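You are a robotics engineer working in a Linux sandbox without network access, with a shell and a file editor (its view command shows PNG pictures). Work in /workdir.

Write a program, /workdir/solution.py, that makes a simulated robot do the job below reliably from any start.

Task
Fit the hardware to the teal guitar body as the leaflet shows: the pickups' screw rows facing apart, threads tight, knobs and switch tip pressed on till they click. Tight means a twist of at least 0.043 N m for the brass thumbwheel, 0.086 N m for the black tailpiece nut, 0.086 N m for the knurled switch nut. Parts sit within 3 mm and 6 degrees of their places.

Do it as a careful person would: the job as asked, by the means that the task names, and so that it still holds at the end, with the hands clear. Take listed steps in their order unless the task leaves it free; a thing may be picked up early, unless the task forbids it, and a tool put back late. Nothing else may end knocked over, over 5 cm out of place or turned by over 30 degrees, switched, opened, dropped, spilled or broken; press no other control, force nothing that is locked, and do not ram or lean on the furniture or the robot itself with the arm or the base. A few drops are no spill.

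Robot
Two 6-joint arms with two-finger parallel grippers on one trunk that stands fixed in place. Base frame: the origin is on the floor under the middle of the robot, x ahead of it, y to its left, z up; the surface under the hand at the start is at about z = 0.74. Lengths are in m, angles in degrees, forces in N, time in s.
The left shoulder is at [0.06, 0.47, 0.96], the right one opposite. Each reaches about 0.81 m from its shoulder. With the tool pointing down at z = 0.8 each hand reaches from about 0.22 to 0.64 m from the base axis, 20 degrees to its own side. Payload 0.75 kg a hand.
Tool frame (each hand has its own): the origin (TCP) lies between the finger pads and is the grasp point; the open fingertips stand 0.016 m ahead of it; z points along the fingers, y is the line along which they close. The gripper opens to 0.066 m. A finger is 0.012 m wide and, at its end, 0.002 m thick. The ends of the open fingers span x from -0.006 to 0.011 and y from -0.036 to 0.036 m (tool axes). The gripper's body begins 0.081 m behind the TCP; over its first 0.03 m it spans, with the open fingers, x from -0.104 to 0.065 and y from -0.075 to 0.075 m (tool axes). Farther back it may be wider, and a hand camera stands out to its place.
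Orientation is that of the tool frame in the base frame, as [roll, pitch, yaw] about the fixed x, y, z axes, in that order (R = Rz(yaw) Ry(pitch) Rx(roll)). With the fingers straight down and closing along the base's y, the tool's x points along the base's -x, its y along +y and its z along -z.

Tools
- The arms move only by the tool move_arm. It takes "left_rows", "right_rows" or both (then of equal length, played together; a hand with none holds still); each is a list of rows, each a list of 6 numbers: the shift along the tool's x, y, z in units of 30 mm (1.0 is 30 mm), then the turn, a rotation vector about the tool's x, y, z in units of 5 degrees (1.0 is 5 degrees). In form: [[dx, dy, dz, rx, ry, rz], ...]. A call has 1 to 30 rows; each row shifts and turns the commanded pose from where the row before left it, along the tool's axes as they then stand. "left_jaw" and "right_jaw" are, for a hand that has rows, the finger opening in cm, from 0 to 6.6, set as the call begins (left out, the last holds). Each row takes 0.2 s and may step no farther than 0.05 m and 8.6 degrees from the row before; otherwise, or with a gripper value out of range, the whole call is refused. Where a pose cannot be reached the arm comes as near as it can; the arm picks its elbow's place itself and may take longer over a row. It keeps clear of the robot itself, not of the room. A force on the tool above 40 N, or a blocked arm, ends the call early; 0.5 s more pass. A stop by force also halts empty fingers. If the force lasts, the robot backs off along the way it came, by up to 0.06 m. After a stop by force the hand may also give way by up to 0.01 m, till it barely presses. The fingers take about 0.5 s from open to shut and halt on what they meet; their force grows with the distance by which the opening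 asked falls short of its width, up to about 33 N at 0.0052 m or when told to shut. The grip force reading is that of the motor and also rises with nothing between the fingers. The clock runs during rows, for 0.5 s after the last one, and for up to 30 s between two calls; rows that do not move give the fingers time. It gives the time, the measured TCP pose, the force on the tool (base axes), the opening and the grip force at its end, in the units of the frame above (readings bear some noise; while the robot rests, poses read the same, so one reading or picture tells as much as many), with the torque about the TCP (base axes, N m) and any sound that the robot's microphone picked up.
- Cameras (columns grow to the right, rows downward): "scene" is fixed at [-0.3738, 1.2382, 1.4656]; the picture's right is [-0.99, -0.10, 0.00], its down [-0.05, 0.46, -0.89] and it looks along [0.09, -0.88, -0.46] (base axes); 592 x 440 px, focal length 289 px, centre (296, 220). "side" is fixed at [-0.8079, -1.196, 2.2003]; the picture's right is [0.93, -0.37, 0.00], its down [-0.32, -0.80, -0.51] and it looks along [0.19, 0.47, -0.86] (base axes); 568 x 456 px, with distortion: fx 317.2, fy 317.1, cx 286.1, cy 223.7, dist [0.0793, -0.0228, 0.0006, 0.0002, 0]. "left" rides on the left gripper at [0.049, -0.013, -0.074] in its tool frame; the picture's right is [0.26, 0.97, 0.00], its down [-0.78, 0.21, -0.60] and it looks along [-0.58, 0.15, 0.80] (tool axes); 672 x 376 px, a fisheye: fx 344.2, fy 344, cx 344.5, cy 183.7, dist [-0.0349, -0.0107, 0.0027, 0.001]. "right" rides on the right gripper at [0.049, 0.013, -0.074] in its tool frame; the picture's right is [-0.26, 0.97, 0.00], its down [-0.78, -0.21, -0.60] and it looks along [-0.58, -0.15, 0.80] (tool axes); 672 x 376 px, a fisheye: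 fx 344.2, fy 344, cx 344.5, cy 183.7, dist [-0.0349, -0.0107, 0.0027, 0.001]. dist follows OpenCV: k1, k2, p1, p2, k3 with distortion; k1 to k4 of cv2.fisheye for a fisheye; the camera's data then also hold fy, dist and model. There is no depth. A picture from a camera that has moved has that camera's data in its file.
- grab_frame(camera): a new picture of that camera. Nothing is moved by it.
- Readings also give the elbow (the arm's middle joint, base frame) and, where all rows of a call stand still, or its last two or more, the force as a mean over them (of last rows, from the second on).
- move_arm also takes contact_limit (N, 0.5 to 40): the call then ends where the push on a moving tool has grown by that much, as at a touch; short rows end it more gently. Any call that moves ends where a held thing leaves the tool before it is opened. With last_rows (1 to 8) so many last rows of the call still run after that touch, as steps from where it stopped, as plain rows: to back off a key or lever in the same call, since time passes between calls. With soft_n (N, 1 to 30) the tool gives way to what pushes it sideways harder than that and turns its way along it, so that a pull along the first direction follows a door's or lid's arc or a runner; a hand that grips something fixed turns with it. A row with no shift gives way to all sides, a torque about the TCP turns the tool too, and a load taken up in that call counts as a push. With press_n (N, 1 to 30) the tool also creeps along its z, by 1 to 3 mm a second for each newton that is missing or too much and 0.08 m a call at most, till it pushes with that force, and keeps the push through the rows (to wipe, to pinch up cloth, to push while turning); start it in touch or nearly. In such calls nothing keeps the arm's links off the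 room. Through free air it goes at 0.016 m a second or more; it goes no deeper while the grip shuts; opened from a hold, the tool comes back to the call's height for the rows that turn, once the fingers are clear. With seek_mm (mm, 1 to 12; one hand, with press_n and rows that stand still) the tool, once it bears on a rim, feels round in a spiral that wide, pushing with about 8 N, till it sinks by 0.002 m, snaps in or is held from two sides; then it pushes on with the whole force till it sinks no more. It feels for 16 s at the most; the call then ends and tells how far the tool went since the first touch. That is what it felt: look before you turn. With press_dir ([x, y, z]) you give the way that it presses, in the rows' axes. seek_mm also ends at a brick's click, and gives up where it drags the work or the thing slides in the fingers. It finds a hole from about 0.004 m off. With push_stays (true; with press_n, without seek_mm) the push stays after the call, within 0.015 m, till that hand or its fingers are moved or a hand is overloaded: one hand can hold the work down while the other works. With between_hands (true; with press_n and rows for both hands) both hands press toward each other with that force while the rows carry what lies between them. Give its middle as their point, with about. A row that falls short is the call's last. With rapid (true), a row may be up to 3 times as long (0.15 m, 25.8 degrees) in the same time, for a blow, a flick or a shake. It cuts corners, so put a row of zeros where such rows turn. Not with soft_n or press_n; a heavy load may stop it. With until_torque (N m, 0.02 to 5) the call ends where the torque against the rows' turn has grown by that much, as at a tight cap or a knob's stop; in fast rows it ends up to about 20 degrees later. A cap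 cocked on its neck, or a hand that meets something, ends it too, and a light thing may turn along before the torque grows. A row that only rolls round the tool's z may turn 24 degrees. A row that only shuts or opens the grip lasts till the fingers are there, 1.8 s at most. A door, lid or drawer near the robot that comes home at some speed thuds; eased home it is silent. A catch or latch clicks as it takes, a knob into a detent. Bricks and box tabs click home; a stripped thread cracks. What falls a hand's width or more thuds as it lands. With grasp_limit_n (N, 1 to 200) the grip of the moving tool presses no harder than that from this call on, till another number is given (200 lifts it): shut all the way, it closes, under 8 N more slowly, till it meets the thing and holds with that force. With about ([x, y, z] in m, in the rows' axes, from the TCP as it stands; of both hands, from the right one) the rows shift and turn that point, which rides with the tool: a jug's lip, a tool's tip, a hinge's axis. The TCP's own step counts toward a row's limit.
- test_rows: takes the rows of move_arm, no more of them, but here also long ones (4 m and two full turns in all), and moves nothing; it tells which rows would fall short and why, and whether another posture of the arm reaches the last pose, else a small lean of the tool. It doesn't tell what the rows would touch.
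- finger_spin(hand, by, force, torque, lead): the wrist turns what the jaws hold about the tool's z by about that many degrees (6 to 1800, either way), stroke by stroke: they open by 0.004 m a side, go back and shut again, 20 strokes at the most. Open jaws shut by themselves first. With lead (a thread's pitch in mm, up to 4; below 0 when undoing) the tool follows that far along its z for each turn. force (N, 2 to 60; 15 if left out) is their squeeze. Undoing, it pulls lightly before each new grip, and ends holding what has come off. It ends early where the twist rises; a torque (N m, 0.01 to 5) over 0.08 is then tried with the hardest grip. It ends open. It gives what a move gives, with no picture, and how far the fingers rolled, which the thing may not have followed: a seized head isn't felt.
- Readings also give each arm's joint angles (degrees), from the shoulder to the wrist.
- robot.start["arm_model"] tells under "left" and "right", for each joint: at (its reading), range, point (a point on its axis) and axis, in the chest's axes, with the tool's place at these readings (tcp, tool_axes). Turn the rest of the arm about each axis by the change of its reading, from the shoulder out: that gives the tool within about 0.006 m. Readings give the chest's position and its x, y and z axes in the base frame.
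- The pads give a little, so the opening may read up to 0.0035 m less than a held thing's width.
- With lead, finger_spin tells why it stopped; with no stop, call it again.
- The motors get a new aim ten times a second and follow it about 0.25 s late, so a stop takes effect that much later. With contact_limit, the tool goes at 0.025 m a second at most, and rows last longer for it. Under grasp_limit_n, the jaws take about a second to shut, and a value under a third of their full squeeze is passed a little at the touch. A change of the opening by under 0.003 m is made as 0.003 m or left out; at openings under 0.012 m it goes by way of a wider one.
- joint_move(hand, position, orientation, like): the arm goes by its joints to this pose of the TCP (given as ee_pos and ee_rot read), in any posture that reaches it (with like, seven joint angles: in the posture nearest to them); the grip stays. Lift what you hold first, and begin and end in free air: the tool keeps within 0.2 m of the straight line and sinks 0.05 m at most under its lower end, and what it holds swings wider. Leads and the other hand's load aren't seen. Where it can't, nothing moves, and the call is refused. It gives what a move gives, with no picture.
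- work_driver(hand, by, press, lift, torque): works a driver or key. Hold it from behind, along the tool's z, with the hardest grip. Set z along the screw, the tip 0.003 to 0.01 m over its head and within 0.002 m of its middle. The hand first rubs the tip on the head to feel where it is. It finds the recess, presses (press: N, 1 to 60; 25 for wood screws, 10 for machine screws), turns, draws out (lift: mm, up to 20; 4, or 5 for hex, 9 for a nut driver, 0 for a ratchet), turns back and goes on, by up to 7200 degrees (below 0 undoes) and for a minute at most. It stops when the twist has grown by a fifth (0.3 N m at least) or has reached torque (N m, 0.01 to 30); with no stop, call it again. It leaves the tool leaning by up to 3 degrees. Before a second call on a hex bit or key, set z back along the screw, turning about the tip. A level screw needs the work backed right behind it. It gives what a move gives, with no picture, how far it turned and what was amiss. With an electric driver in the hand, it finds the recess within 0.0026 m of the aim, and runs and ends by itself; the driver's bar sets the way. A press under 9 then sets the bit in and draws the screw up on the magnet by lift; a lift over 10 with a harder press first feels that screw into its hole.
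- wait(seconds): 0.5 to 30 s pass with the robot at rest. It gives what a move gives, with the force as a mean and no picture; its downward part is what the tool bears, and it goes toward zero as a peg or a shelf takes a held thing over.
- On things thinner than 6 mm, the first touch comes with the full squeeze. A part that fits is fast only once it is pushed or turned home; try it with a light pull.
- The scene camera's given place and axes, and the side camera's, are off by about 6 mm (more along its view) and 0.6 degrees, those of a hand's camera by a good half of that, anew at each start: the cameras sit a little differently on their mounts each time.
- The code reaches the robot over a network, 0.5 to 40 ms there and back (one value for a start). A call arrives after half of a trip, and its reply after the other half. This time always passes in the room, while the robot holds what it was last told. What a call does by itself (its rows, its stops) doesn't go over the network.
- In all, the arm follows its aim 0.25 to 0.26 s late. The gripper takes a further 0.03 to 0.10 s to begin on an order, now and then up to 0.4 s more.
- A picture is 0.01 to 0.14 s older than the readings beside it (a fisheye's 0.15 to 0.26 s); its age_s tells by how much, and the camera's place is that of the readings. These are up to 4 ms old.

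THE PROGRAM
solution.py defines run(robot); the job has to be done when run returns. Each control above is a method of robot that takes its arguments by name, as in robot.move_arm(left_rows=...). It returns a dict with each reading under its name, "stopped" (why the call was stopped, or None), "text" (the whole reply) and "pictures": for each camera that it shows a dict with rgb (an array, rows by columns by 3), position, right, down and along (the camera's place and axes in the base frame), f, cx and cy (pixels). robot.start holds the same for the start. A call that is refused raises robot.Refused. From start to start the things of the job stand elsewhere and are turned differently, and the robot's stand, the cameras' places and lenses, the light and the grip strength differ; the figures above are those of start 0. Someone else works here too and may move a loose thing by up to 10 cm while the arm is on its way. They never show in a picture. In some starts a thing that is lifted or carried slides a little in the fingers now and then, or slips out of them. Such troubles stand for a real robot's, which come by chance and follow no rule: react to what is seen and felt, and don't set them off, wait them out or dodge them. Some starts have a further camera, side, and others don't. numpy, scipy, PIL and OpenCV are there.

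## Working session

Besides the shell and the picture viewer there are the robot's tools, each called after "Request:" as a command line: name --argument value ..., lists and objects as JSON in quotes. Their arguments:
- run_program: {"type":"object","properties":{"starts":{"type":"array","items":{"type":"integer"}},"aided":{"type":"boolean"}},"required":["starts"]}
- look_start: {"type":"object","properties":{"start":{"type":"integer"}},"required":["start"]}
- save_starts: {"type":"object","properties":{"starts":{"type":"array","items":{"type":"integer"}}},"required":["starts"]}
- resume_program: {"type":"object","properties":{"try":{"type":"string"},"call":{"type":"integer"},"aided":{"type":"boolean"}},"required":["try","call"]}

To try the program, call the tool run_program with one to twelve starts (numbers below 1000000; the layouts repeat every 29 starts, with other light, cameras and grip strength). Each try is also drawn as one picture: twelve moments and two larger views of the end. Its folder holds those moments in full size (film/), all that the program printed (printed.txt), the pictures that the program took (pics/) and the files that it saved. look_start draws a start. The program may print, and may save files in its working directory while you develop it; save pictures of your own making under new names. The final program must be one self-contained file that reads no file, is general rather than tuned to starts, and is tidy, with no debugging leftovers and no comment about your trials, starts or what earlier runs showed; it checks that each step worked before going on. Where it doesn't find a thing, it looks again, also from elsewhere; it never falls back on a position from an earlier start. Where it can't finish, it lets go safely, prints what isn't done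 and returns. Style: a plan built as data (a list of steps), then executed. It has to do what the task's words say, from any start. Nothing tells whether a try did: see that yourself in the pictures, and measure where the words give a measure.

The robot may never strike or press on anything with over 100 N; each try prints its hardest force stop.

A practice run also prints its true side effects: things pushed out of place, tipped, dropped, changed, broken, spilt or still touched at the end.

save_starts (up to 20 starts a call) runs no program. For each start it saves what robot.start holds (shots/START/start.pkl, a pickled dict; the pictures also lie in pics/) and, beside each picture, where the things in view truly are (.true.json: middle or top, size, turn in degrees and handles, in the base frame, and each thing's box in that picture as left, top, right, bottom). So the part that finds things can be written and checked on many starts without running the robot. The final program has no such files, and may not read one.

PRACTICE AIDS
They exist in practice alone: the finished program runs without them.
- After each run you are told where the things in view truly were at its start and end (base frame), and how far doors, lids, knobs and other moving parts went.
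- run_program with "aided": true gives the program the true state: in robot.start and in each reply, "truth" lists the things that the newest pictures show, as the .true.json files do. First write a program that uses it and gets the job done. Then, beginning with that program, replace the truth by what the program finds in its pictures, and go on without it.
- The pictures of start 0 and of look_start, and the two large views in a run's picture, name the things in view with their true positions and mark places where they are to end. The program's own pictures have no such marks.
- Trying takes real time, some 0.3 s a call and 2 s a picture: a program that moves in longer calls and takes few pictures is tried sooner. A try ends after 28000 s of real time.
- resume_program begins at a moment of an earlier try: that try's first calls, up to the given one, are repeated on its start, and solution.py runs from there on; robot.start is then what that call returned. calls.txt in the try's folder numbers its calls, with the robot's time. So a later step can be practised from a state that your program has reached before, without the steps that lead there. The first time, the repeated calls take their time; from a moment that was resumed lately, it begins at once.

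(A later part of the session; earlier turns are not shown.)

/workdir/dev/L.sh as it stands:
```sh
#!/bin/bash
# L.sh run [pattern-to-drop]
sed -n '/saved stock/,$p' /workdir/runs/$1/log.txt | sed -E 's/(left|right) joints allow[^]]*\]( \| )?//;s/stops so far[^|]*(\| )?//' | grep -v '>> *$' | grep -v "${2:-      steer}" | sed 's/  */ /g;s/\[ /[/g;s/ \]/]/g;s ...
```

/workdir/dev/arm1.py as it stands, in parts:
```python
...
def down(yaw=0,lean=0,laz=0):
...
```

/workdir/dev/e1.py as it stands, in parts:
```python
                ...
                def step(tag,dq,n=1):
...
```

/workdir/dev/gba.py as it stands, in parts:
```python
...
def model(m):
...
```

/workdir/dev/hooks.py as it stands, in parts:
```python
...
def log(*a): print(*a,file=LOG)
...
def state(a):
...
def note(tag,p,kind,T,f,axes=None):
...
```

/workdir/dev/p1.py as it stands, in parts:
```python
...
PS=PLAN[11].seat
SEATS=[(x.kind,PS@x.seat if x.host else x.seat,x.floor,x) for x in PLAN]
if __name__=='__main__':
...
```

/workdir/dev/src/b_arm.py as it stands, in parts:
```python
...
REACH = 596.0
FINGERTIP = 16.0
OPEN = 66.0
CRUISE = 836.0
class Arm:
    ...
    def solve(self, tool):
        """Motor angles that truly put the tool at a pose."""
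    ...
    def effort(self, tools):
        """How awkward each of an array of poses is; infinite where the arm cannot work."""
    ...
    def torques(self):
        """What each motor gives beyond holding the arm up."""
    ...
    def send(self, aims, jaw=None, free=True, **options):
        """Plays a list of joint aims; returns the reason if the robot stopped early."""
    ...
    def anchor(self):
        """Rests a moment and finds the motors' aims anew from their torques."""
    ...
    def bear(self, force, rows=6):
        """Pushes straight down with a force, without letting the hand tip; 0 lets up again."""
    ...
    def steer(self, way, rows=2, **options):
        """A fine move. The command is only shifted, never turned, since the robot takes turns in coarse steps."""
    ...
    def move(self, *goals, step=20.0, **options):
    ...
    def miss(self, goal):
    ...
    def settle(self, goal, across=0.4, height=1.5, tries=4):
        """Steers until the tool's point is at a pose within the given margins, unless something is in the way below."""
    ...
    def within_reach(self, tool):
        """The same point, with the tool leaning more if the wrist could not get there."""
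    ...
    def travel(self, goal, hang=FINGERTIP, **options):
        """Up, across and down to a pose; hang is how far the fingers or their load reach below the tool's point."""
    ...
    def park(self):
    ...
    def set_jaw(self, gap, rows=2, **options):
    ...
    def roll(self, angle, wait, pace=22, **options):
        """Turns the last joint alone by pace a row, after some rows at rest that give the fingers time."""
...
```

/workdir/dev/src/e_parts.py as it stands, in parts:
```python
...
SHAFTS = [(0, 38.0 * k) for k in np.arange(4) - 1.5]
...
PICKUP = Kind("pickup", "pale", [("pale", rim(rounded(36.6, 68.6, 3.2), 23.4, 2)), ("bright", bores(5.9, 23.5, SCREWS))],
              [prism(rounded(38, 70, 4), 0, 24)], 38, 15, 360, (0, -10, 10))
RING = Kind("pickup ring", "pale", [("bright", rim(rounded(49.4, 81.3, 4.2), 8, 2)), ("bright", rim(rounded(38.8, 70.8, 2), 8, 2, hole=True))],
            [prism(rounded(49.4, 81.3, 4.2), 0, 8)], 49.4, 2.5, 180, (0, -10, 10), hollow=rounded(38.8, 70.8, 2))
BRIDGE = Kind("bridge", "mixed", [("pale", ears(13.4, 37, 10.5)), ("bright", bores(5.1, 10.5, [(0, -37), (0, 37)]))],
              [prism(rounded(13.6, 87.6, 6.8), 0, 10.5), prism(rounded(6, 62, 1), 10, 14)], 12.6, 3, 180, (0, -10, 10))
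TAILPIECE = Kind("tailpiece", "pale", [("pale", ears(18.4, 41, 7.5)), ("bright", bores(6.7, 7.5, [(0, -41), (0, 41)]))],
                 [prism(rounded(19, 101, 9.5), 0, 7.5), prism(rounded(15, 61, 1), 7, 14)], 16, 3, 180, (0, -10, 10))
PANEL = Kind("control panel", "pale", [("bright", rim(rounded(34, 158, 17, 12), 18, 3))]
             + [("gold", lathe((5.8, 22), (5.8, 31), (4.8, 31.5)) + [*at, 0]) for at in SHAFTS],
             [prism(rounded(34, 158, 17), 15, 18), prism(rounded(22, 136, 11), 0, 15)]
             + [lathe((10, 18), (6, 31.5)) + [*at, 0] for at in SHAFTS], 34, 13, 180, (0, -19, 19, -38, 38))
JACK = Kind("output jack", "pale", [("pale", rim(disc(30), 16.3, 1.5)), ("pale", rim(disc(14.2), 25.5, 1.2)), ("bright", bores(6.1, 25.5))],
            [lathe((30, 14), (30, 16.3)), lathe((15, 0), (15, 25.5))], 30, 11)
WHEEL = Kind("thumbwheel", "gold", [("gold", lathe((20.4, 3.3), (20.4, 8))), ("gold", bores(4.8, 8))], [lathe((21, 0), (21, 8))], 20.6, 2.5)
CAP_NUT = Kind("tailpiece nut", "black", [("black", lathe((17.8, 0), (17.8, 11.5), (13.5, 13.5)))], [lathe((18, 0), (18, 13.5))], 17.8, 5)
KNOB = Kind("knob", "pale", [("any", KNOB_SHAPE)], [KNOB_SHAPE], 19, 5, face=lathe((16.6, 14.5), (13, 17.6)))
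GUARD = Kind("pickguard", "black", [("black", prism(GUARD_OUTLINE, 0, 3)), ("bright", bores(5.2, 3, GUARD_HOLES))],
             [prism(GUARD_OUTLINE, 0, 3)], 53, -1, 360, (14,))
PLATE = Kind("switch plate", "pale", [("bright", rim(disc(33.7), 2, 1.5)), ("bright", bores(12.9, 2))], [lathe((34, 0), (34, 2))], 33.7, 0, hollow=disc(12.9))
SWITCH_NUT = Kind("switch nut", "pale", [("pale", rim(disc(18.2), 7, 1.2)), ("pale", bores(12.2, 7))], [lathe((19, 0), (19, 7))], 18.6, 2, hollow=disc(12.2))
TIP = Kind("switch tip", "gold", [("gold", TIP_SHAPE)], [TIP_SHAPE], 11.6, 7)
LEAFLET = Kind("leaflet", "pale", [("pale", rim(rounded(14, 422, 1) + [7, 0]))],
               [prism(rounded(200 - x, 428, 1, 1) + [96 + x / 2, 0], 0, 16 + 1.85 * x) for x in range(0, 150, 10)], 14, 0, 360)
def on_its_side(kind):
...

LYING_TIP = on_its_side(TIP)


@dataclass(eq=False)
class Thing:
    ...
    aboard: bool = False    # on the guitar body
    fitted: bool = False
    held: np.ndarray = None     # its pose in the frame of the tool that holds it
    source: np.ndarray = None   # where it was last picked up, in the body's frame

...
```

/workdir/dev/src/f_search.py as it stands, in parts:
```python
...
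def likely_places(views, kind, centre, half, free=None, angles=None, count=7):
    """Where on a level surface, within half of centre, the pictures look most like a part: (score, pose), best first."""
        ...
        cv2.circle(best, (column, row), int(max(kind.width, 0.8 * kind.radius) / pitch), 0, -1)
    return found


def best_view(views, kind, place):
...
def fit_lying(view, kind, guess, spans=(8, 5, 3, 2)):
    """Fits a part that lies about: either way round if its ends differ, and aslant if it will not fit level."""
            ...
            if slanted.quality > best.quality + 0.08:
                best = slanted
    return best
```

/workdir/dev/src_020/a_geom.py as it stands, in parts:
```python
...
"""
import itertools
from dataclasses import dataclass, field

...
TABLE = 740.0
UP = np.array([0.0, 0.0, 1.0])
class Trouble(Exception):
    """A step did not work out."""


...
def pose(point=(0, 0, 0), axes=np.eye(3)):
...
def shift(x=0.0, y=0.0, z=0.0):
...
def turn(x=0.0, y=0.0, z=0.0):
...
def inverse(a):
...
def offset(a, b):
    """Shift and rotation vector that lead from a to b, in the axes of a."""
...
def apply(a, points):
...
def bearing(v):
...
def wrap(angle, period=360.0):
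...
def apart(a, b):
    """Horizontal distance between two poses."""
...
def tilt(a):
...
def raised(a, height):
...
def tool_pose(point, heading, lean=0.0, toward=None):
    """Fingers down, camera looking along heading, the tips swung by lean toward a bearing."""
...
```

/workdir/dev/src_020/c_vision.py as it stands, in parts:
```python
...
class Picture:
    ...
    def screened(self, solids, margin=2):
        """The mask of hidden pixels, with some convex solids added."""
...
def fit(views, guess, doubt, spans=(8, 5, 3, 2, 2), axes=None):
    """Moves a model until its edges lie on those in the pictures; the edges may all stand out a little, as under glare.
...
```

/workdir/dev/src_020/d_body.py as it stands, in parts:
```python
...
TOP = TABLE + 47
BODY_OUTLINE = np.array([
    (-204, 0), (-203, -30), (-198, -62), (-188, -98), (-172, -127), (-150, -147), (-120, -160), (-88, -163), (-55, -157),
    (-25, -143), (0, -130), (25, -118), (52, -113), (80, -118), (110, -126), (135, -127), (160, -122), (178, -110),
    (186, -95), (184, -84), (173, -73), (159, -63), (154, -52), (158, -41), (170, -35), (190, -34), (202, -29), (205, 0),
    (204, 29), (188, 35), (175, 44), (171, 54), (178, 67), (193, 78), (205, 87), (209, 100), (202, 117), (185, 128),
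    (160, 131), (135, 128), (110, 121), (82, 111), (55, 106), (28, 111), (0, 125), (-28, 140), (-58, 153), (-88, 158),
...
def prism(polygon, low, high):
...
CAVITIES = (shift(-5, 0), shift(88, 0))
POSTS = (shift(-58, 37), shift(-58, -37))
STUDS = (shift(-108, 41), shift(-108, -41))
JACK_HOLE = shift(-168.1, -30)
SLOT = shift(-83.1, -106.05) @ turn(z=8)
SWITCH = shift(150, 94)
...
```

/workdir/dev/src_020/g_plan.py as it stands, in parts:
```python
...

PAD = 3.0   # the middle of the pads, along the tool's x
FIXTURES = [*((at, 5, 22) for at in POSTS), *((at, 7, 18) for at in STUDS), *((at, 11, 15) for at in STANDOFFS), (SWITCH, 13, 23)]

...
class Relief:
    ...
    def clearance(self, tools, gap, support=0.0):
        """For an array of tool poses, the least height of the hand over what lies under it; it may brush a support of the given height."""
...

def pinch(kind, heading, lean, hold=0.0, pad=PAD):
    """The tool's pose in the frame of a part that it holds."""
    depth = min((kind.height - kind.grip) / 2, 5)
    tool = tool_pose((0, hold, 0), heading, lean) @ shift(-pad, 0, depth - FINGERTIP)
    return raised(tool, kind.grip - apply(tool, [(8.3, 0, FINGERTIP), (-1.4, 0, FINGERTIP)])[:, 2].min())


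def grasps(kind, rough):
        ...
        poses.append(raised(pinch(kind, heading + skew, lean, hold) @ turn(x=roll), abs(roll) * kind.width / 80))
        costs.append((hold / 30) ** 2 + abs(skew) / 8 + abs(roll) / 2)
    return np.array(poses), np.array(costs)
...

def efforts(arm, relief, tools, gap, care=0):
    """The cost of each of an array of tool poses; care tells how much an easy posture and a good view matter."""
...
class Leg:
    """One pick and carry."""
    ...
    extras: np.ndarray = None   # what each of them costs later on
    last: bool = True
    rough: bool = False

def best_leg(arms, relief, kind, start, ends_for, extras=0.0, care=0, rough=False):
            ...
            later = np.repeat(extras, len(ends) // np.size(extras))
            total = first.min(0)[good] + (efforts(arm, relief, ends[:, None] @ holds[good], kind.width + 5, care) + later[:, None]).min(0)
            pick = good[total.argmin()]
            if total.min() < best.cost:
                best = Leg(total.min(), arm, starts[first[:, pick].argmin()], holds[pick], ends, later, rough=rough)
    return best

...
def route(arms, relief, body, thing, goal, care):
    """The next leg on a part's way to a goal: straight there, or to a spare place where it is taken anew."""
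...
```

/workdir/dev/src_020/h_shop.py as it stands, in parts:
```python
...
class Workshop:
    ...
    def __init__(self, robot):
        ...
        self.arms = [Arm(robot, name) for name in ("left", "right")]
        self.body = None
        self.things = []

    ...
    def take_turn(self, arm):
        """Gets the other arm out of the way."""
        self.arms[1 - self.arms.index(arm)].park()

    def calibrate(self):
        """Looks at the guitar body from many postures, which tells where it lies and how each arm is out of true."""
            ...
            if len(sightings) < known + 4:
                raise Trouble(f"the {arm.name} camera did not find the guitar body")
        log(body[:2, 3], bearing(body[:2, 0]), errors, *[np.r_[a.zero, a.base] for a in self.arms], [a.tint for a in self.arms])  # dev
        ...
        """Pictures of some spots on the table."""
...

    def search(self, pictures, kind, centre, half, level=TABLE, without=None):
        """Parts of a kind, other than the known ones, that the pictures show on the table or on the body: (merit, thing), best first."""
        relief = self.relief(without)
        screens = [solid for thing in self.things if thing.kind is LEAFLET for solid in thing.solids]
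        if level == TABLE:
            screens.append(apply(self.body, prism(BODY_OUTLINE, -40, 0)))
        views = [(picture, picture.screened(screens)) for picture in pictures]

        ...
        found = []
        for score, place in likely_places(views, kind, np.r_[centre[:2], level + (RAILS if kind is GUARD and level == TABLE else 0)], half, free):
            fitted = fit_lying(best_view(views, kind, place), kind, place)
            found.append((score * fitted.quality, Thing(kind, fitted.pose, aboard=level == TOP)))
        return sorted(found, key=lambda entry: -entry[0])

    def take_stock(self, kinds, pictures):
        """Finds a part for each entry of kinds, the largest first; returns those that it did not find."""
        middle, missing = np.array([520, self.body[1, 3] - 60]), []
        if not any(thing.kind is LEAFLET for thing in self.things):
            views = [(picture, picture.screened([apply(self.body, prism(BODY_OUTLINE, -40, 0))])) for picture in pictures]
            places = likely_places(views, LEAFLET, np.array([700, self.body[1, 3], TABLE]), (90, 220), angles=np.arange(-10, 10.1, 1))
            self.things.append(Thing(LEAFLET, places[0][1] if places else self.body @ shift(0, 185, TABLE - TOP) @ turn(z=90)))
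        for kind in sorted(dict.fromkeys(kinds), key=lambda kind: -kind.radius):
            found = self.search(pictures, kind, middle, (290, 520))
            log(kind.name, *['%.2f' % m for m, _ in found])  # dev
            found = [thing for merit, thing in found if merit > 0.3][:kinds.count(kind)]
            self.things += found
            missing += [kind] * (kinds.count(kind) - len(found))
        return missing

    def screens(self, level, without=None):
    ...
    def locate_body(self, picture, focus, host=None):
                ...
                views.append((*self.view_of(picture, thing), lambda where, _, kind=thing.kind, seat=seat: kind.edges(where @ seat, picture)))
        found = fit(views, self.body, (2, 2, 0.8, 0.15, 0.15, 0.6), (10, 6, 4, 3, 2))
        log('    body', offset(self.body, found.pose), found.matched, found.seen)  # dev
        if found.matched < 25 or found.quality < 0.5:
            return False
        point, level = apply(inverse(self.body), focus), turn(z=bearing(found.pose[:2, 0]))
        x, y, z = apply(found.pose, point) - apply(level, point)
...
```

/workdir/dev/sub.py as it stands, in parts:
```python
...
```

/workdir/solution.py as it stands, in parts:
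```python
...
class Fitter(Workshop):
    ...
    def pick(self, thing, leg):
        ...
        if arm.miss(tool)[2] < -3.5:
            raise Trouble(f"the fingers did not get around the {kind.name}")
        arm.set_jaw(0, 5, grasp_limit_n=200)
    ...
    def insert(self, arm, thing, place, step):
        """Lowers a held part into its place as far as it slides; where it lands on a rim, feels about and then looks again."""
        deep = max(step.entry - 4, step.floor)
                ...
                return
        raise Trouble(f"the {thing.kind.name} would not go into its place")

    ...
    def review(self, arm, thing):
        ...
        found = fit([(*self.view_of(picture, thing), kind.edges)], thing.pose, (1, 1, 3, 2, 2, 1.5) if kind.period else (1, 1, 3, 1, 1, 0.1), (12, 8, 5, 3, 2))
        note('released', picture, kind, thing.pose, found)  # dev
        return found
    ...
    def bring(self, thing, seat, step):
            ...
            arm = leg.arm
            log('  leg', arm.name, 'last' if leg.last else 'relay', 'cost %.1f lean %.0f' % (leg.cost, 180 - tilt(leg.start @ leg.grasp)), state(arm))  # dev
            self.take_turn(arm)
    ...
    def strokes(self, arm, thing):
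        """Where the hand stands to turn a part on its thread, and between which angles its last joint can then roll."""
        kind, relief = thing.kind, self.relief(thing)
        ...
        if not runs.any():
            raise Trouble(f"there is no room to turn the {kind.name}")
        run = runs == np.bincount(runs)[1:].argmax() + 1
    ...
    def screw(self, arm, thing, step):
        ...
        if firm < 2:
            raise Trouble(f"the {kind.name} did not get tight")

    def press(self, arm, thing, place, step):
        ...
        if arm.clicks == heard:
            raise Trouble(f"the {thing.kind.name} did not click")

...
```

```bash
cd /workdir; dev/L.sh 020_start4 | grep -v 'body \[' | head -12 | cut -c1-140; python3 dev/v.py 2 1 020_start3 36 37; cat dev/mont.py
```

```text
== saved stock call 73
STEP 17 switch plate
TROUBLE no arm can bring the switch plate to its place
 truth []
== saved 17 call 73
STEP 18 switch nut
 leg right last cost 2.2 lean 7 t100 #73 gap 66.0 ff 0 F [12. 3. -1.] 
 inspect p36 switch nut [0.4 -0.3 -1.1 -0. 0. -0.] 76/78
 at [-0.53 -0.47 -0.38 -0.09 -0.03 -0.34] t150 #81 gap 35.0 ff 0 F [-13. -7. 1.] 
 shut [-0.99 -0.21 -0.48 0.22 -0.04 -0.34] t152 #82 gap 17.2 ff 33 F [-8. -6. 2.] 
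 in hand p37 switch nut [-1.6 0.1 -0.8 0. -0.2 -0.] 47/61
 over [0.03 -0.46 11.63 -0.9 0.06 -0.13] t160 #89 gap 17.2 ff 33 F [1. -0. 0.] 
import sys,pickle,cv2,numpy as np,glob
def mont(ims,fn,cols=2,sc=1,names=None):
    ims=[cv2.resize(i,None,fx=sc,fy=sc,interpolation=cv2.INTER_CUBIC if sc>1 else cv2.INTER_AREA) if sc!=1 else i.copy() for i in ims]
    if names:
        for i,n in zip(ims,names): cv2.putText(i,n,(3,i.shape[0]-5),0,0.45,(255,255,0),1)
    while len(ims)%cols: ims.append(ims[0]*0)
    cv2.imwrite(fn,np.vstack([np.hstack(ims[i:i+cols]) for i in range(0,len(ims),cols)])[...,::-1])
if __name__=='__main__':
    fn,cols,sc=sys.argv[1],int(sys.argv[2]),float(sys.argv[3]);fs=sys.argv[4:]
    mont([pickle.load(open(f,'rb'))['pic']['rgb'] if f.endswith('pkl') else cv2.imread(f)[...,::-1].copy() for f in fs],fn,cols,sc,[f.split('/')[-1] for f in fs])
```

View /workdir/pics/a.png

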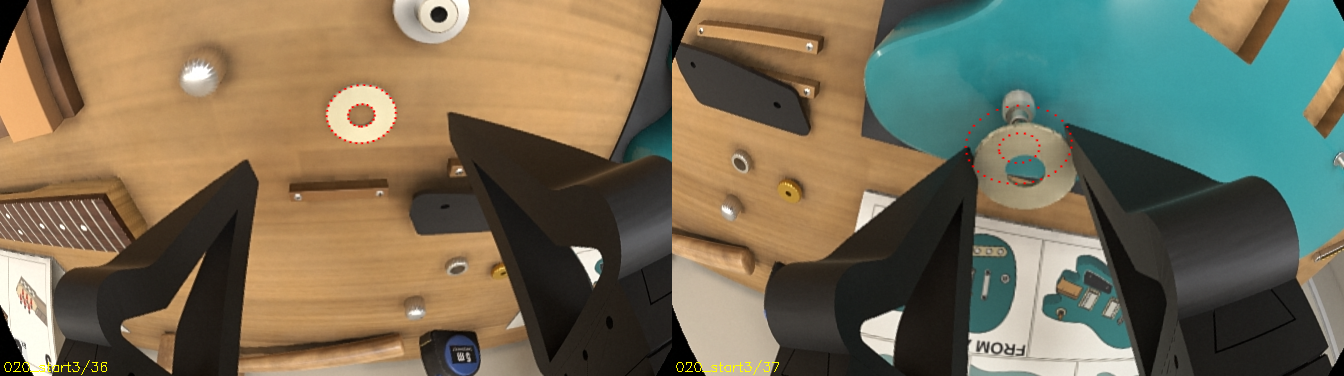

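```bash
cd /workdir; cat > /tmp/e.py <<'E'
from sub import sub
sub('g','''PAD = 3.0   # the middle of the pads, along the tool's x
''','''PAD = np.array([(x, 0, FINGERTIP - back) for back in np.arange(0, 12.1, 0.5) for x in np.linspace(-1.4 - 0.37 * back, 8.3 + 0.21 * back, 12)])
''')
sub('g','''def pinch(kind, heading, lean, hold=0.0, pad=PAD):
    """The tool's pose in the frame of a part that it holds."""
    depth = min((kind.height - kind.grip) / 2, 5)
    tool = tool_pose((0, hold, 0), heading, lean) @ shift(-pad, 0, depth - FINGERTIP)
    return raised(tool, kind.grip - apply(tool, [(8.3, 0, FINGERTIP), (-1.4, 0, FINGERTIP)])[:, 2].min())
''','''def pinch(kind, heading, lean, hold=0.0, axial=False):
    """The tool's pose in the frame of a part that it holds in the middle of its pads, or on its axis."""
    tool = tool_pose((0, 0, 0), heading, lean)
    heights = apply(tool, PAD)[:, 2]
    rise = kind.grip - heights.min()
    x, y, _ = apply(tool, PAD[heights + rise < min(kind.height, kind.grip + 10)].mean(0) * [not axial, 1, 1])
    return shift(-x, hold - y, rise) @ tool
''')
sub('g','''costs.append((hold / 30) ** 2 + abs(skew) / 8 + abs(roll) / 2)''','''costs.append((hold / 20) ** 2 + abs(skew) / 8 + abs(roll) / 2)''')
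sub('e','''53, -1, 360, (14,))''','''53, -1, 360, (14,))''')
sub('g','''(hold / 20) ** 2''','''((hold - kind.holds[0]) / 20) ** 2''')
# ---- workshop
sub('h','''        self.body = None
''','''        self.busy = self.arms[0]
        self.body = None
''')
sub('h','''        self.arms[1 - self.arms.index(arm)].park()
''','''        self.arms[1 - self.arms.index(arm)].park()
        self.busy = arm
''')
sub('h','''            found.append((score * fitted.quality, Thing(kind, fitted.pose, aboard=level == TOP)))
''','''            found.append((score * fitted.quality, Thing(kind, raised(fitted.pose, max(place[2, 3] - fitted.pose[2, 3], 0)), level == TOP)))
''')
sub('h','''    def take_stock(self, kinds, pictures):
        """Finds a part for each entry of kinds, the largest first; returns those that it did not find."""
        middle, missing = np.array([520, self.body[1, 3] - 60]), []
        if not any(thing.kind is LEAFLET for thing in self.things):
            views = [(picture, picture.screened([apply(self.body, prism(BODY_OUTLINE, -40, 0))])) for picture in pictures]
            places = likely_places(views, LEAFLET, np.array([700, self.body[1, 3], TABLE]), (90, 220), angles=np.arange(-10, 10.1, 1))
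            self.things.append(Thing(LEAFLET, places[0][1] if places else self.body @ shift(0, 185, TABLE - TOP) @ turn(z=90)))
        for kind in sorted(dict.fromkeys(kinds), key=lambda kind: -kind.radius):
            found = self.search(pictures, kind, middle, (290, 520))
            log(kind.name, *['%.2f' % m for m, _ in found])  # dev
            found = [thing for merit, thing in found if merit > 0.3][:kinds.count(kind)]
            self.things += found
            missing += [kind] * (kinds.count(kind) - len(found))
        return missing
''','''    def spot(self, pictures, kind, levels=(TABLE,)):
        """The likeliest parts of a kind that are not yet known, however they lie: (merit, thing), best first."""
        found = [entry for attitude in ATTITUDES.get(kind, (kind,)) for level in levels for entry in self.search(pictures, attitude, level)]
        log('  spot', kind.name, *['%.2f%s' % (m, 'L' * bool(t.kind.upright) + 'B' * t.aboard) for m, t in sorted(found, key=lambda entry: -entry[0])[:6]])  # dev
        return sorted(found, key=lambda entry: -entry[0])

    def take_stock(self, kinds):
        """Surveys the bench for a part for each entry of kinds, the largest first."""
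        pictures = self.survey_bench()
        views = [(picture, picture.screened([apply(self.body, prism(BODY_OUTLINE, -40, 0))])) for picture in pictures]
        places = likely_places(views, LEAFLET, np.array([700, self.body[1, 3], TABLE]), (90, 220), angles=np.arange(-10, 10.1, 1))
        self.things.append(Thing(LEAFLET, places[0][1] if places else self.body @ shift(0, 185, TABLE - TOP) @ turn(z=90)))
        for kind in sorted(dict.fromkeys(kinds), key=lambda kind: -kind.radius):
            self.things += [thing for merit, thing in self.spot(pictures, kind)[:kinds.count(kind)] if merit > 0.3]

    def look_at(self, point, heading=0.0):
        """A picture from above of a point and what is around it, by the nearer arm."""
        arm = min(self.arms, key=lambda arm: np.linalg.norm(point - arm.shoulder))
        pictures = self.survey(arm, [point[:2]], 230 + point[2] - TABLE, heading)
        for picture in pictures:
            self.locate_body(picture, point)
        return pictures

    def find(self, kind, likely=()):
        """Looks for one more part of a kind: around some likely points, over the body, and then all over the bench from several sides."""
        corners = apply(self.body, [(-110, -60, 0), (-110, 60, 0), (90, -60, 0), (90, 60, 0)])
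        rounds = [lambda point=point: self.look_at(point) for point in likely]
        rounds += [lambda: [picture for point in corners for picture in self.look_at(point)]]
        rounds += [lambda aside=aside: self.survey_bench(aside) for aside in (0, 50, -50)]
        pictures = []
        for index, look in enumerate(rounds):
            pictures = pictures * (index <= len(likely) + 1) + look()
            for merit, thing in self.spot(pictures, kind, (TABLE, TOP))[:1]:
                if merit > (0.45 if index <= len(likely) else 0.3):
                    self.things.append(thing)
                    return thing
        raise Hopeless(f"a {kind.name} is nowhere to be seen")
''')
sub('h','''    def search(self, pictures, kind, centre, half, level=TABLE, without=None):
        """Parts of a kind, other than the known ones, that the pictures show on the table or on the body: (merit, thing), best first."""
        relief = self.relief(without)
        screens = [solid for thing in self.things if thing.kind is LEAFLET for solid in thing.solids]
        if level == TABLE:
            screens.append(apply(self.body, prism(BODY_OUTLINE, -40, 0)))
''','''    def search(self, pictures, kind, level):
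        """Parts of a kind, other than the known ones, that the pictures show on the table or on the body: (merit, thing)."""
        relief = self.relief()
        screens = [solid for thing in self.things if thing.kind is LEAFLET for solid in thing.solids]
        centre, half = self.body[:2, 3], (180, 220)
        if level == TABLE:
            centre, half = (500, self.body[1, 3] - 60), (320, 520)
            screens.append(apply(self.body, prism(BODY_OUTLINE, -40, 0)))
''')
sub('h','''np.r_[centre[:2], level''','''np.r_[centre, level''')
sub('h','''        return sorted(found, key=lambda entry: -entry[0])

    def spot''','''        return found

    def spot''')
sub('h','''        found = fit(views, self.body, (2, 2, 0.8, 0.15, 0.15, 0.6), (10, 6, 4, 3, 2))
''','''        found = fit(views, self.body, (2, 2, 0.8, 0.15, 0.15, 0.6), (10, 6, 4, 3, 2))
        if found.quality < 0.6:
            wider = fit(views, self.body, (8, 8, 0.8, 0.15, 0.15, 3), (30, 22, 14, 10, 6, 4, 3, 2))
            found = wider if wider.matched > found.matched + 15 else found
''')
sub('a','''    """A step did not work out."""
''','''    """A step did not work out; it may on another try."""


class Hopeless(Exception):
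    """The job cannot be finished."""
''')
sub('h','''raise Trouble(f"the {arm.name} camera did not find''','''raise Hopeless(f"the {arm.name} camera did not find''')
sub('e','''LYING_TIP = on_its_side(TIP)
''','''LYING_TIP = on_its_side(TIP)
ATTITUDES = {TIP: (LYING_TIP, TIP)}
''')
sub('e','''    fitted: bool = False
''','''    started: bool = False   # on its thread or shaft
    fitted: bool = False
''')
E
PYTHONPATH=dev python3 /tmp/e.py
cat > dev/src/i_hands.py <<'E'
# ---------------------------------------------------------------- handling

class Handler(Workshop):
    """Picks parts up, carries them and puts them down. Places are poses in the body's frame."""

    def inspect(self, arm, thing, tool):
        """Looks at a part from a little behind a pose of the tool; returns the part's pose as this arm sees it."""
        arm.travel(arm.within_reach(tool @ shift(x=15, z=-55)), jaw=OPEN, rest=1)
        picture = self.look(arm)
        if thing.aboard:
            self.locate_body(picture, thing.pose[:3, 3])
        found = fit_lying(self.view_of(picture, thing), thing.kind, thing.pose, (20, 14, 8, 5, 3, 2))
        note('inspect', picture, thing.kind, thing.pose, found)  # dev
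        if found.quality < 0.5:
            raise Trouble(f"the {thing.kind.name} is not where it was")
        thing.pose = raised(found.pose, thing.pose[2, 3] - found.pose[2, 3])
        return found.pose

    def pick(self, thing, leg):
        arm, kind = leg.arm, thing.kind
        seen = nearest_alike(kind, self.inspect(arm, thing, leg.start @ leg.grasp), leg.start)
        tool, relief = seen @ leg.grasp, self.relief(thing)
        span = np.ptp(apply(inverse(leg.grasp), kind.corners)[:, 1]) if leg.rough else kind.width
        gap = next((span + spare for spare in (16, 12) if relief.clearance(raised(tool, 2), span + spare + 4) > 0), span + 8)
        above = tool @ shift(z=kind.grip - kind.height - 5)
        arm.move(above, jaw=gap, step=12)
        arm.settle(above, across=1.5, height=4, tries=2)
        arm.settle(tool, across=1.0, height=0.7)
        log('    at', offset(tool, arm.tool), state(arm))  # dev
        picture = self.look(arm)
        found = fit([(*self.view_of(picture, thing), kind.edges)], seen, (2, 2, 1, 0.3, 0.3, 2 if kind.period else 0.1), (14, 8, 5, 3, 2), np.eye(4))
        note('around', picture, kind, seen, found)  # dev
        if found.quality < 0.35 or apart(found.pose, seen) > 4:
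            raise Trouble(f"the {kind.name} has moved")
        seen = raised(found.pose, seen[2, 3] - found.pose[2, 3])
        tool = seen @ leg.grasp
        arm.settle(tool, across=1.5, height=1.0, tries=2)
        if arm.miss(tool)[2] < -2.5:
            raise Trouble(f"the fingers did not get around the {kind.name}")
        if kind.grip == 0:
            arm.steer(arm.miss(tool) - 1.2 * UP)
        thing.source, thing.held = inverse(self.body) @ seen, inverse(leg.grasp)
        thing.held[[0, 2], 3] += (inverse(arm.tool) @ tool)[[0, 2], 3]
        arm.set_jaw(0, 5)
        log('    shut', offset(tool, arm.tool), state(arm))  # dev
        self.check_grip(arm, thing)

    def gripping(self, arm, kind):
        return kind.width - 5 < arm.gap < kind.width + 4

    def check_grip(self, arm, thing):
        if not self.gripping(arm, thing.kind):
            raise Trouble(f"the {thing.kind.name} is not in the fingers")

    def hang(self, thing):
        return max(apply(thing.held, thing.kind.corners)[:, 2].max(), FINGERTIP)

    def hover(self, arm, thing, place, height, host=None):
        """Carries a part to some height over a place, and sees how it lies in the fingers."""
        arm.travel(arm.within_reach(self.holding_at(thing, place, height)), self.hang(thing), rest=1)
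        self.check_grip(arm, thing)
        picture = self.look(arm)
        thing.pose = picture.tool @ thing.held
        if place[2, 3] > -30:
            self.locate_body(picture, (self.body @ place)[:3, 3], host)
        found = fit_held(picture, thing.kind, picture.tool @ thing.held)
        note('in hand', picture, thing.kind, picture.tool @ thing.held, found, picture.tool)  # dev
        if found.quality > 0.4:
            thing.held = inverse(picture.tool) @ found.pose
        return found.quality > 0.4

    def holding_at(self, thing, place, height):
        """The pose of the tool that holds a part at some height over a place."""
        return raised(self.body @ place, height) @ inverse(thing.held)

    def height(self, arm, thing, place):
        return (arm.tool @ thing.held)[2, 3] - (self.body @ place)[2, 3]

    def let_go(self, arm, thing, place):
        arm.set_jaw(thing.kind.width + 7, 3)
        thing.held, thing.pose, thing.aboard = None, self.body @ place, place[2, 3] > -30

    def back_off(self, arm, thing):
        """Draws the open fingers off a part."""
        top = np.vstack(thing.solids)[:, 2].max()
        rise = max(top + 6 - apply(arm.tool, PAD)[:, 2].min(), 3)
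        arm.move(arm.within_reach(arm.tool @ shift(z=rise / arm.tool[2, 2])), step=5)

    def put_down(self, arm, thing, place):
        self.hover(arm, thing, place, 12)
        arm.move(arm.within_reach(self.holding_at(thing, place, 4)), step=6)
        arm.settle(self.holding_at(thing, place, -0.5), across=3, height=0.8, tries=3)
        log('    put', offset(self.body @ place, arm.tool @ thing.held), state(arm))  # dev
        self.check_grip(arm, thing)
        landed = pose((arm.tool @ thing.held)[:3, 3] - UP * self.height(arm, thing, place), (self.body @ place)[:3, :3])
        self.let_go(arm, thing, inverse(self.body) @ landed)
        self.back_off(arm, thing)

    def bring(self, thing, seat, step):
        """Takes a part in the hand that can fit it, if need be by way of spare places on the body; returns the arm and the place."""
        for _ in range(6):
            leg = route(self.arms, self.relief(thing), self.body, thing, raised(self.body @ seat, step.floor), step.care)
            arm, body = leg.arm, self.body
            log('  leg', arm.name, 'last' if leg.last else 'relay', 'cost %.1f lean %.0f' % (leg.cost, 180 - tilt(leg.start @ leg.grasp)), state(arm))  # dev
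            self.take_turn(arm)
            self.pick(thing, leg)
            final = leg.last and not thing.kind.upright
            tools = self.body @ inverse(body) @ leg.ends @ leg.grasp
            costs = efforts(arm, self.relief(thing), tools, thing.kind.width + 5, final * step.care) + leg.extras
            place = inverse(body) @ leg.ends[costs.argmin() if np.isfinite(costs.min()) else leg.end]
            if final:
                return arm, raised(place, -step.floor)
            self.put_down(arm, thing, place)
            if leg.last:
                thing.kind, frame = thing.kind.upright
                thing.pose = thing.pose @ frame
        raise Trouble(f"the {thing.kind.name} could not be brought to its place")

    def free_hand(self, thing=None):
        """Puts a held part back where it was taken from, and lifts the hand clear of everything."""
        arm = self.busy
        arm.anchor()
        for _ in range(2):
            if thing and thing.held is not None and self.gripping(arm, thing.kind):
                with contextlib.suppress(Trouble):
                    self.put_down(arm, thing, thing.source)
        if thing and thing.held is not None:
            thing.pose, thing.held = arm.tool @ thing.held, None
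        if arm.gap < OPEN - 3 and arm.reply[arm.name + "_finger_force"] > 4:
            arm.set_jaw(arm.gap + 9, 3)
        if arm.tool[2, 3] < CRUISE + FINGERTIP - 3:
            arm.move(arm.within_reach(raised(arm.tool, CRUISE + FINGERTIP - arm.tool[2, 3])), step=8)


E
cat > dev/src/j_fit.py <<'E'
# ---------------------------------------------------------------- fitting

class Fitter(Handler):
    """Carries out the steps of the plan."""

    def insert(self, arm, thing, place, step):
        """Lowers a held part into its place as far as it slides; where it lands on a rim, feels about and then looks again."""
        deep = max(step.entry - 4, step.floor)
        for attempt in range(3):
            seen = self.hover(arm, thing, place, step.entry + 14, step.host)
            if not seen or arm.solve(self.holding_at(thing, place, step.entry))[1] > REACH + 6:
                raise Trouble(f"the {thing.kind.name} lies badly in the fingers")
            arm.move(self.holding_at(thing, place, step.entry + 6), step=6)
            arm.settle(self.holding_at(thing, place, step.entry + 2), across=0.4, height=1.0, tries=6)
            log('    over', offset(self.body @ place, arm.tool @ thing.held), state(arm))  # dev
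            arm.settle(self.holding_at(thing, place, deep), across=1.5, height=1.0, tries=2)
            log('    in', offset(self.body @ place, arm.tool @ thing.held), state(arm))  # dev
            self.check_grip(arm, thing)
            if self.height(arm, thing, place) > (step.entry + deep) / 2:
                self.look(arm)  # dev
                if not arm.send([arm.aim] * 2, press_n=4, seek_mm=2 + attempt, press_dir=(-arm.tool[2, :3]).tolist()):
                    arm.anchor()
                log('    seek', offset(self.body @ place, arm.tool @ thing.held), state(arm))  # dev
                self.check_grip(arm, thing)
            arm.settle(self.holding_at(thing, place, step.floor - 0.5), across=2.5, height=1.0, tries=2)
            log('    down', offset(self.body @ place, arm.tool @ thing.held), state(arm))  # dev
            arm.anchor()
            self.check_grip(arm, thing)
            if self.height(arm, thing, place) < step.floor + min(4, (step.entry - step.floor) * 0.6):
                return
        raise Trouble(f"the {thing.kind.name} would not go into its place")

    def strokes(self, arm, thing):
        """Where the hand stands to turn a part on its thread, and between which angles its last joint can then roll."""
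        kind, relief = thing.kind, self.relief(thing)
        heading = bearing(thing.pose[:3, 3] - arm.shoulder) - bearing(thing.pose[:2, 0])
        leaning = np.array([thing.pose @ pinch(kind, heading, lean, axial=True) for lean in range(0, 41, 2)])
        tool = leaning[np.isfinite(arm.effort(leaning)).argmax()]
        angles = np.arange(-156, 157, 3) * -arm.side
        tools = np.array([tool @ turn(z=arm.side * (angle - arm.solve(tool)[0][5])) for angle in angles])
        clear = np.minimum(*(relief.clearance(tools, kind.width + spare, thing.pose[2, 3] + 1) for spare in (0, 8))) > 0
        runs = ndimage.label(clear & (abs(tools[:, 2, 1]) < 0.14))[0]
        if not runs.any():
            raise Hopeless(f"there is no room to turn the {kind.name}")
        run = runs == np.bincount(runs)[1:].argmax() + 1
        centre = shift(*-3 * tools[run, :3, 0].mean(0)) @ tools[run][-1]
        return centre, angles[run][-1], angles[run][0]

    def screw(self, arm, thing, step):
        """Turns a part down its thread, stroke by stroke, until the twist has risen in three strokes running."""
        kind = thing.kind
        centre, start, end = self.strokes(arm, thing)
        log('    strokes', start, end, 'lean %.0f' % (180 - tilt(centre)))  # dev
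        above = centre @ shift(z=kind.grip - kind.height - step.floor - 4)
        arm.move(above, jaw=kind.width + 9)
        arm.settle(above, across=1.2, height=3, tries=2)
        arm.settle(centre, across=1.0, height=1.0)
        turned, firm = 0, 0
        while firm < 3:
            if turned > 2 * step.thread:
                raise Trouble(f"the {kind.name} did not get tight")
            arm.settle(centre, across=1.5, height=1.4, tries=5)
            if np.linalg.norm(arm.miss(centre)) > 3.5:
                raise Trouble(f"the fingers did not get around the {kind.name}")
            slow = firm or turned + abs(end - start) > 0.8 * step.thread
            stopped = arm.roll(end, 4, 8 if slow else 20, jaw=0, until_torque=1.25 * step.torque, free=False)
            stroke = abs(arm.joints[5] - start)
            turned += stroke
            log('    stroke', round(turned), 'T' * bool(stopped), -arm.miss(centre), arm.torques()[5].round(2), state(arm))  # dev
            self.check_grip(arm, thing)
            firm = (firm + 1 if stroke < 40 else 1) if stopped and "torque" in stopped else 0
            arm.roll(start if firm < 3 else arm.aim[5], 2, jaw=kind.width + 8)

    def press(self, arm, thing, place):
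        """Pushes a held part down until it clicks; tells whether it did."""
        heard = arm.clicks
        for force in (9, 12, 14, 16, 18, 20):
            arm.bear(force, 3)
            log('    press', force, offset(self.body @ place, arm.tool @ thing.held), state(arm))  # dev
            if arm.clicks > heard or arm.push > 31:
                break
        arm.bear(0)
        return arm.clicks > heard

    def thumb(self, arm, thing, step):
        """Presses on the top of a part with shut fingers until it clicks."""
        top = raised(thing.pose, thing.kind.height)
        tool = pose(top[:3, 3], arm.tool[:3, :3]) @ shift(-3.5, 0, -FINGERTIP)
        arm.move(raised(tool, 14), jaw=0, rest=2)
        arm.settle(raised(tool, step.floor + 3), across=0.8, height=1.0)
        arm.settle(tool, across=2, height=1.0, tries=2)
        thing.held = inverse(arm.tool) @ thing.pose  # dev
        clicked = self.press(arm, thing, inverse(self.body) @ thing.pose)
        thing.held = None  # dev
        if not clicked:
            raise Trouble(f"the {thing.kind.name} did not click")

    def review(self, arm, thing, step):
        """Looks whether a part lies in its place, in doubt from a second side as well."""
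        kind, views = thing.kind, []
        first = arm.within_reach(arm.tool @ shift(x=15, z=-45))
        others = (vantage(arm, thing.pose[:3, 3], 135, heading) for heading in (0, 70, -70))
        for tool in (first, max((tool for tool in others if tool is not None), key=lambda tool: -tool[:3, 0] @ first[:3, 0], default=first)):
            arm.move(tool, jaw=OPEN, rest=1)
            picture, body = self.look(arm), self.body
            self.locate_body(picture, thing.pose[:3, 3], step.host)
            for earlier, _, _ in views:
                earlier.camera = self.body @ inverse(body) @ earlier.camera
            views.append((*self.view_of(picture, thing), kind.edges))
            found = fit(views, thing.pose, (1, 1, 3, 2, 2, 1.5) if kind.period else (1, 1, 3, 1, 1, 0.1), (12, 8, 5, 3, 2))
            note('released', picture, kind, thing.pose, found)  # dev
            x, y, z, _, _, angle = offset(thing.pose, found.pose)
            if found.quality > 0.45 and np.hypot(x, y) < 2.2 and z < 2.5 and tilt(found.pose) < 4 and abs(angle) < 4:
                if kind in (RING, PANEL):
                    thing.pose = thing.pose @ shift(x, y) @ turn(z=angle)
                return
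        raise Trouble(f"the {kind.name} does not sit in its place")

    def seat_of(self, step):
        if step.host is None:
            return step.seat
        return inverse(self.body) @ next(thing for thing in self.things if thing.kind is step.host and thing.fitted).pose @ step.seat

    def fit_part(self, thing, step):
        arm = self.busy
        if thing.started:
            self.inspect_seat(arm, thing)
        else:
            arm, place = self.bring(thing, self.seat_of(step), step)
            self.insert(arm, thing, place, step)
            thing.clicked = step.push and self.press(arm, thing, place)
            self.let_go(arm, thing, place)
            thing.started = bool(step.torque or thing.clicked)
        self.back_off(arm, thing)
        if step.torque:
            self.screw(arm, thing, step)
            self.back_off(arm, thing)
        if step.push and not thing.clicked:
            self.thumb(arm, thing, step)
        self.review(arm, thing, step)
        thing.fitted = True

    def inspect_seat(self, arm, thing):
        arm.travel(vantage(arm, thing.pose[:3, 3], 135), jaw=OPEN, rest=1)
        self.locate_body(self.look(arm), thing.pose[:3, 3])

    def carry_out(self, step):
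        """Fits the next part, starting over where something goes wrong."""
        loose = [thing for thing in self.things if thing.kind.name == step.kind.name and not thing.fitted]
        thing = min(loose, key=lambda thing: thing.pose[0, 3]) if loose else self.find(step.kind)
        for _ in range(5):
            try:
                return self.fit_part(thing, step)
            except Trouble as trouble:
                print(f"{step.title}: {trouble}; trying again")
                log('TROUBLE', trouble, state(self.busy))  # dev
                self.free_hand(thing)
            if not thing.started:
                self.things.remove(thing)
                likely = [thing.pose] + [self.body @ thing.source] * (thing.source is not None)
                thing = self.find(step.kind, [place[:3, 3] for place in likely])
        raise Hopeless(f"the {step.kind.name} could not be fitted")
E
cat > dev/src/k_plan.py <<'E'


# ---------------------------------------------------------------- the plan

@dataclass
class Step:
    title: str
    kind: Kind
    seat: np.ndarray        # where the part ends, in the frame of the body or of its host
    entry: float            # height over the seat at which it starts to enter
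    floor: float = 0.0      # height over the seat at which the fingers let go of it or start to press
    torque: float = 0.0     # the twist that counts as tight, N m
    thread: float = 0.0     # about how far it turns until then
    push: bool = False      # to be pressed on until it clicks
    host: Kind = None

    @property
    def care(self):
        return 6 if self.torque else 2.5 if self.push else 1.5


PLAN = [
    Step("bridge pickup", PICKUP, CAVITIES[0] @ turn(z=180) @ shift(z=-12), 12),
    Step("neck pickup", PICKUP, CAVITIES[1] @ shift(z=-12), 12),
    *(Step(f"pickup ring {n}", RING, at, 12) for n, at in enumerate(CAVITIES, 1)),
    *(Step(f"thumbwheel {n}", WHEEL, at @ shift(z=1.8), 19.5, 5.2, torque=0.043, thread=2200) for n, at in enumerate(POSTS, 1)),
    Step("bridge", BRIDGE, shift(-58, 0, 9.8), 12.5),
    Step("tailpiece", TAILPIECE, shift(-108, 0, 1.5), 17),
    *(Step(f"tailpiece nut {n}", CAP_NUT, at @ shift(z=9), 9, 6, torque=0.086, thread=2250) for n, at in enumerate(STUDS, 1)),
    Step("output jack", JACK, JACK_HOLE @ shift(z=-14), 14, 4),
    Step("control panel", PANEL, SLOT @ turn(z=90) @ shift(z=-15.5), 15.5, 3),
    *(Step(f"knob {n}", KNOB, shift(*at, 21), 10, 3, push=True, host=PANEL) for n, at in enumerate(SHAFTS, 1)),
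    Step("pickguard", GUARD, shift(93.6, -80.3, 6.7) @ turn(z=-90), 8.5),
    Step("switch plate", PLATE, SWITCH, 10.5, 1),
    Step("switch nut", SWITCH_NUT, SWITCH @ shift(z=2), 8.7, 6, torque=0.086, thread=2100),
    Step("switch tip", TIP, SWITCH @ shift(z=15), 7, 1.6, push=True),
]


def run(robot):
    fitter, remaining = Fitter(robot), list(PLAN)
    try:
        fitter.calibrate()
        fitter.take_stock([step.kind for step in PLAN])
        while remaining:
            fitter.carry_out(remaining[0])
            remaining.pop(0)
    except (Trouble, Hopeless) as reason:
        print(f"Stopped: {reason}.")
    print("Not done: " + ", ".join(step.title for step in remaining) if remaining else "All the hardware is fitted.")
E
cat > /tmp/e.py <<'E'
from sub import sub
sub('a','import itertools\nfrom dataclasses import dataclass, field','import contextlib\nimport itertools\nfrom dataclasses import dataclass')
sub('e','''    fitted: bool = False
''','''    clicked: bool = False
    fitted: bool = False
''')
sub('g','''def efforts(''','''def nearest_alike(kind, place, model):
    """Of the poses in which a part looks as at place, the one nearest to model."""
    angle = bearing((inverse(place) @ model)[:2, 0])
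    return place @ turn(z=angle - wrap(angle, kind.period) if kind.period else angle)


def efforts(''')
sub('g','''    last: bool = True
''','''    end: int = 0                # the best of them
    last: bool = True
''')
sub('g','''            total = first.min(0)[good] + (efforts(arm, relief, ends[:, None] @ holds[good], kind.width + 5, care) + later[:, None]).min(0)
            pick = good[total.argmin()]
            if total.min() < best.cost:
                best = Leg(total.min(), arm, starts[first[:, pick].argmin()], holds[pick], ends, later, rough=rough)
''','''            total = first.min(0)[good] + efforts(arm, relief, ends[:, None] @ holds[good], kind.width + 5, care) + later[:, None]
            end, hold = np.unravel_index(total.argmin(), total.shape)
            if total.min() < best.cost:
                best = Leg(total.min(), arm, starts[first[:, good[hold]].argmin()], holds[good[hold]], ends, later, end, rough=rough)
''')
sub('f','''                best = slanted
    return best
''','''                best = slanted
    return best


def fit_held(picture, kind, guess):
    """Fits a part that the fingers hold; where it does not fit, it may have slid or swivelled between them."""
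    swivel = 8 if kind.height < 4 else 1.5 if kind.period else 0.4
    views, spin = [(picture, picture.hidden, kind.edges)], 0.6 if kind.period else 0.1
    best = fit(views, guess, (1.5, 0.3, 0.6, 0.3, swivel, spin), (10, 6, 4, 3, 2), picture.tool)
    if best.quality < 0.7:
        pivot = picture.tool @ shift(3, 0, 12)
        for slide, angle in itertools.product((-8, -4, 0, 4, 8), (-15, 0, 15)):
            start = pivot @ shift(x=slide) @ turn(y=angle) @ inverse(pivot) @ guess
            slid = fit(views, start, (3, 0.5, 3, 0.5, 8, 2 * spin), (14, 10, 6, 4, 3, 2), picture.tool)
            if slid.matched > 1.15 * best.matched + 3:
                best = slid
    return best


''')
E
PYTHONPATH=dev python3 /tmp/e.py; tail -c 200 dev/src/h_shop.py | cat -A | tail -3; sed -i 's/x.kind,PS@/LYING_TIP if x.kind is TIP else x.kind,PS@/' dev/p1.py; cd dev; cd ..; (time python3 dev/p1.py 0 1 14) 2>&1 | tail -8
```

```text
            if thing.aboard and thing.held is None:$
                thing.pose = body @ inverse(self.body) @ thing.pose$
        self.body = body$
0 12s piup:L7>7  piup:L0>0 R7>7  ping:L7>7  ping:L0>0 R7>7  thel:R0>0 L7>7 [312 L0] thel:R0>0 L0>0 [312 L0] brge:L0>0  tace:L0>0  taut:R0>0 L0>0 [60 L0] taut:R21>21 L0>0 [93 L0] ouck:R14>14 L0>0  coel:R21>-21  knob:R14>14  knob:R14>14  knob:R0>0 L0>0  knob:R28>28 L0>0  pird:R0>0  swte:R7>7  swut:R14>14 [312 L2] swip:R42>-48 R7>7 
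1 19s piup:L0>0  piup:L0>0 R14>-14  ping:L0>0  ping:L21>21  thel:R0>0 L0>0 [312 L0] thel:R0>0 L0>0 [312 L0] brge:L14>14  tace:L0>0  taut:R0>0 L0>0 [54 L0] taut:R0>0 L0>0 [90 L0] ouck:R0>0 L7>7  coel:R28>-28  knob:R0>0 L0>0  knob:R0>0 L0>0  knob:R0>0 L0>0  knob:R0>0 L0>0  pird:R0>0  swte:R14>14  swut:R35>35 R14>14 [102 L10] swip:R14>-14 R42>-48 R14>14 
14 12s piup:L0>0  piup:FAIL  ping:L0>0  ping:L14>-14  thel:R0>0 L0>0 [312 L0] thel:R0>0 L0>0 [312 L0] brge:L0>0  tace:L0>0  taut:R0>0 L0>0 [45 L0] taut:R0>0 L0>0 [93 L0] ouck:R0>0 L7>7  coel:R21>-21  knob:R14>14  knob:R0>0 L0>0  knob:R0>0 L0>0  knob:R14>14 L0>0  pird:R0>0  swte:R14>14  swut:R7>7 [312 L0] swip:R42>-48 R7>7 

real	0m44.879s
user	0m41.066s
sys	0m3.849s
```

```bash
cd /workdir; (python3 dev/p1.py $(seq 2 13) > /tmp/p_a.txt & python3 dev/p1.py $(seq 15 28) > /tmp/p_b.txt; wait); cat /tmp/p_a.txt /tmp/p_b.txt | grep -oE '^[0-9]+ |[a-z]{4}:[^:]*(FAIL|NONE|\*)[^:]*  |swut:[^]]*\]' | tr '\n' ' ' | sed -E 's/ ([0-9]+)  /\n\1 /g'; echo; python3 dev/lay.py | grep -E '^14 |T[0-9]' | cut -c1-330
```

```text
2  swut:R7>7 [312 L0]
3 ping:L*21>-21 L7>7   swut:R7>7 [312 L2]
4 swut:R7>7 [312 L2]
5 swut:R7>7 [312 L2]
6 swut:R7>7 [312 L2]
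7 tace:L*28>28 L0>0   coel:FAIL   swut:R28>28 [48 L20]
8 tace:L*42>-42 L0>0   swut:R7>7 [312 L2]
9 swut:R7>7 [312 L2]
10 swut:R7>7 [312 L2]
11 tace:L*42>-42 L0>0   coel:FAIL   swut:R28>28 [48 L20]
12 swut:R14>14 [177 L8]
13 swut:R0>0 [312 L0]
15 tace:L*21>-21 L0>0   swut:R0>0 [312 L0]
16 swut:R14>14 [102 L10]
17 piup:L*11>-11 R14>-14   tace:FAIL   swut:R14>14 [102 L10]
18 swut:R14>14 [312 L4]
19 brge:L*28>-28 L14>-14   swut:R21>21 [312 L6]
20 ping:L*29>29 R7>7   swut:R14>14 [312 L2]
21 swut:R7>7 [312 L2]
22 swut:R7>7 [312 L2]
23 swut:R14>14 [312 L6]
24 swut:R28>28 R7>7 [312 L2]
25 swut:R7>7 [312 L0]
26 coel:L*35>-35 L0>0   swut:R28>28 [48 L18]
27 brge:L*8>8 L14>-14   tace:L*42>-42 L7>7   swut:R14>14 [312 L6]
28 tace:L*21>-21 L0>0   swut:R7>7 [312 L2] 
3 16 [0.447, 0.027] -90.0 ring(0.70,0.34 d0.66 y-156) pickguard(0.60,-0.28 d0.57 y-93 T14) thumbwheel(0.68,-0.25 d0.66 y68) knob(0.73,-0.32 d0.69 y-93)
14 16 [0.426, 0.048] -98.0 pickup(0.76,0.32 d0.71 y-25) plate(0.69,-0.34 d0.64 y-57)
18 16 [0.453, 0.029] -90.0 bridge(0.71,0.27 d0.69 y-91) plate(0.58,-0.40 d0.53 y-97 T26) nut(0.67,-0.49 d0.61 y-54) knob(0.67,-0.44 d0.61 y-21)
19 16 [0.497, -0.023] -90.0 bridge(0.70,0.36 d0.65 y168) plate(0.64,-0.45 d0.58 y-60 T20) nut(0.71,-0.31 d0.67 y-114)
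20 16 [0.447, 0.027] -90.0 ring(0.71,0.34 d0.67 y177) jack(0.70,-0.28 d0.67 y77) plate(0.56,-0.39 d0.51 y-125 T17)
26 16 [0.447, 0.127] -90.0 tailpiece(0.78,0.41 d0.72 y71) pickguard(0.55,-0.18 d0.57 y-93 T13) nut(0.66,-0.34 d0.62 y49) nut(0.65,-0.06 d0.72 y-94)
```

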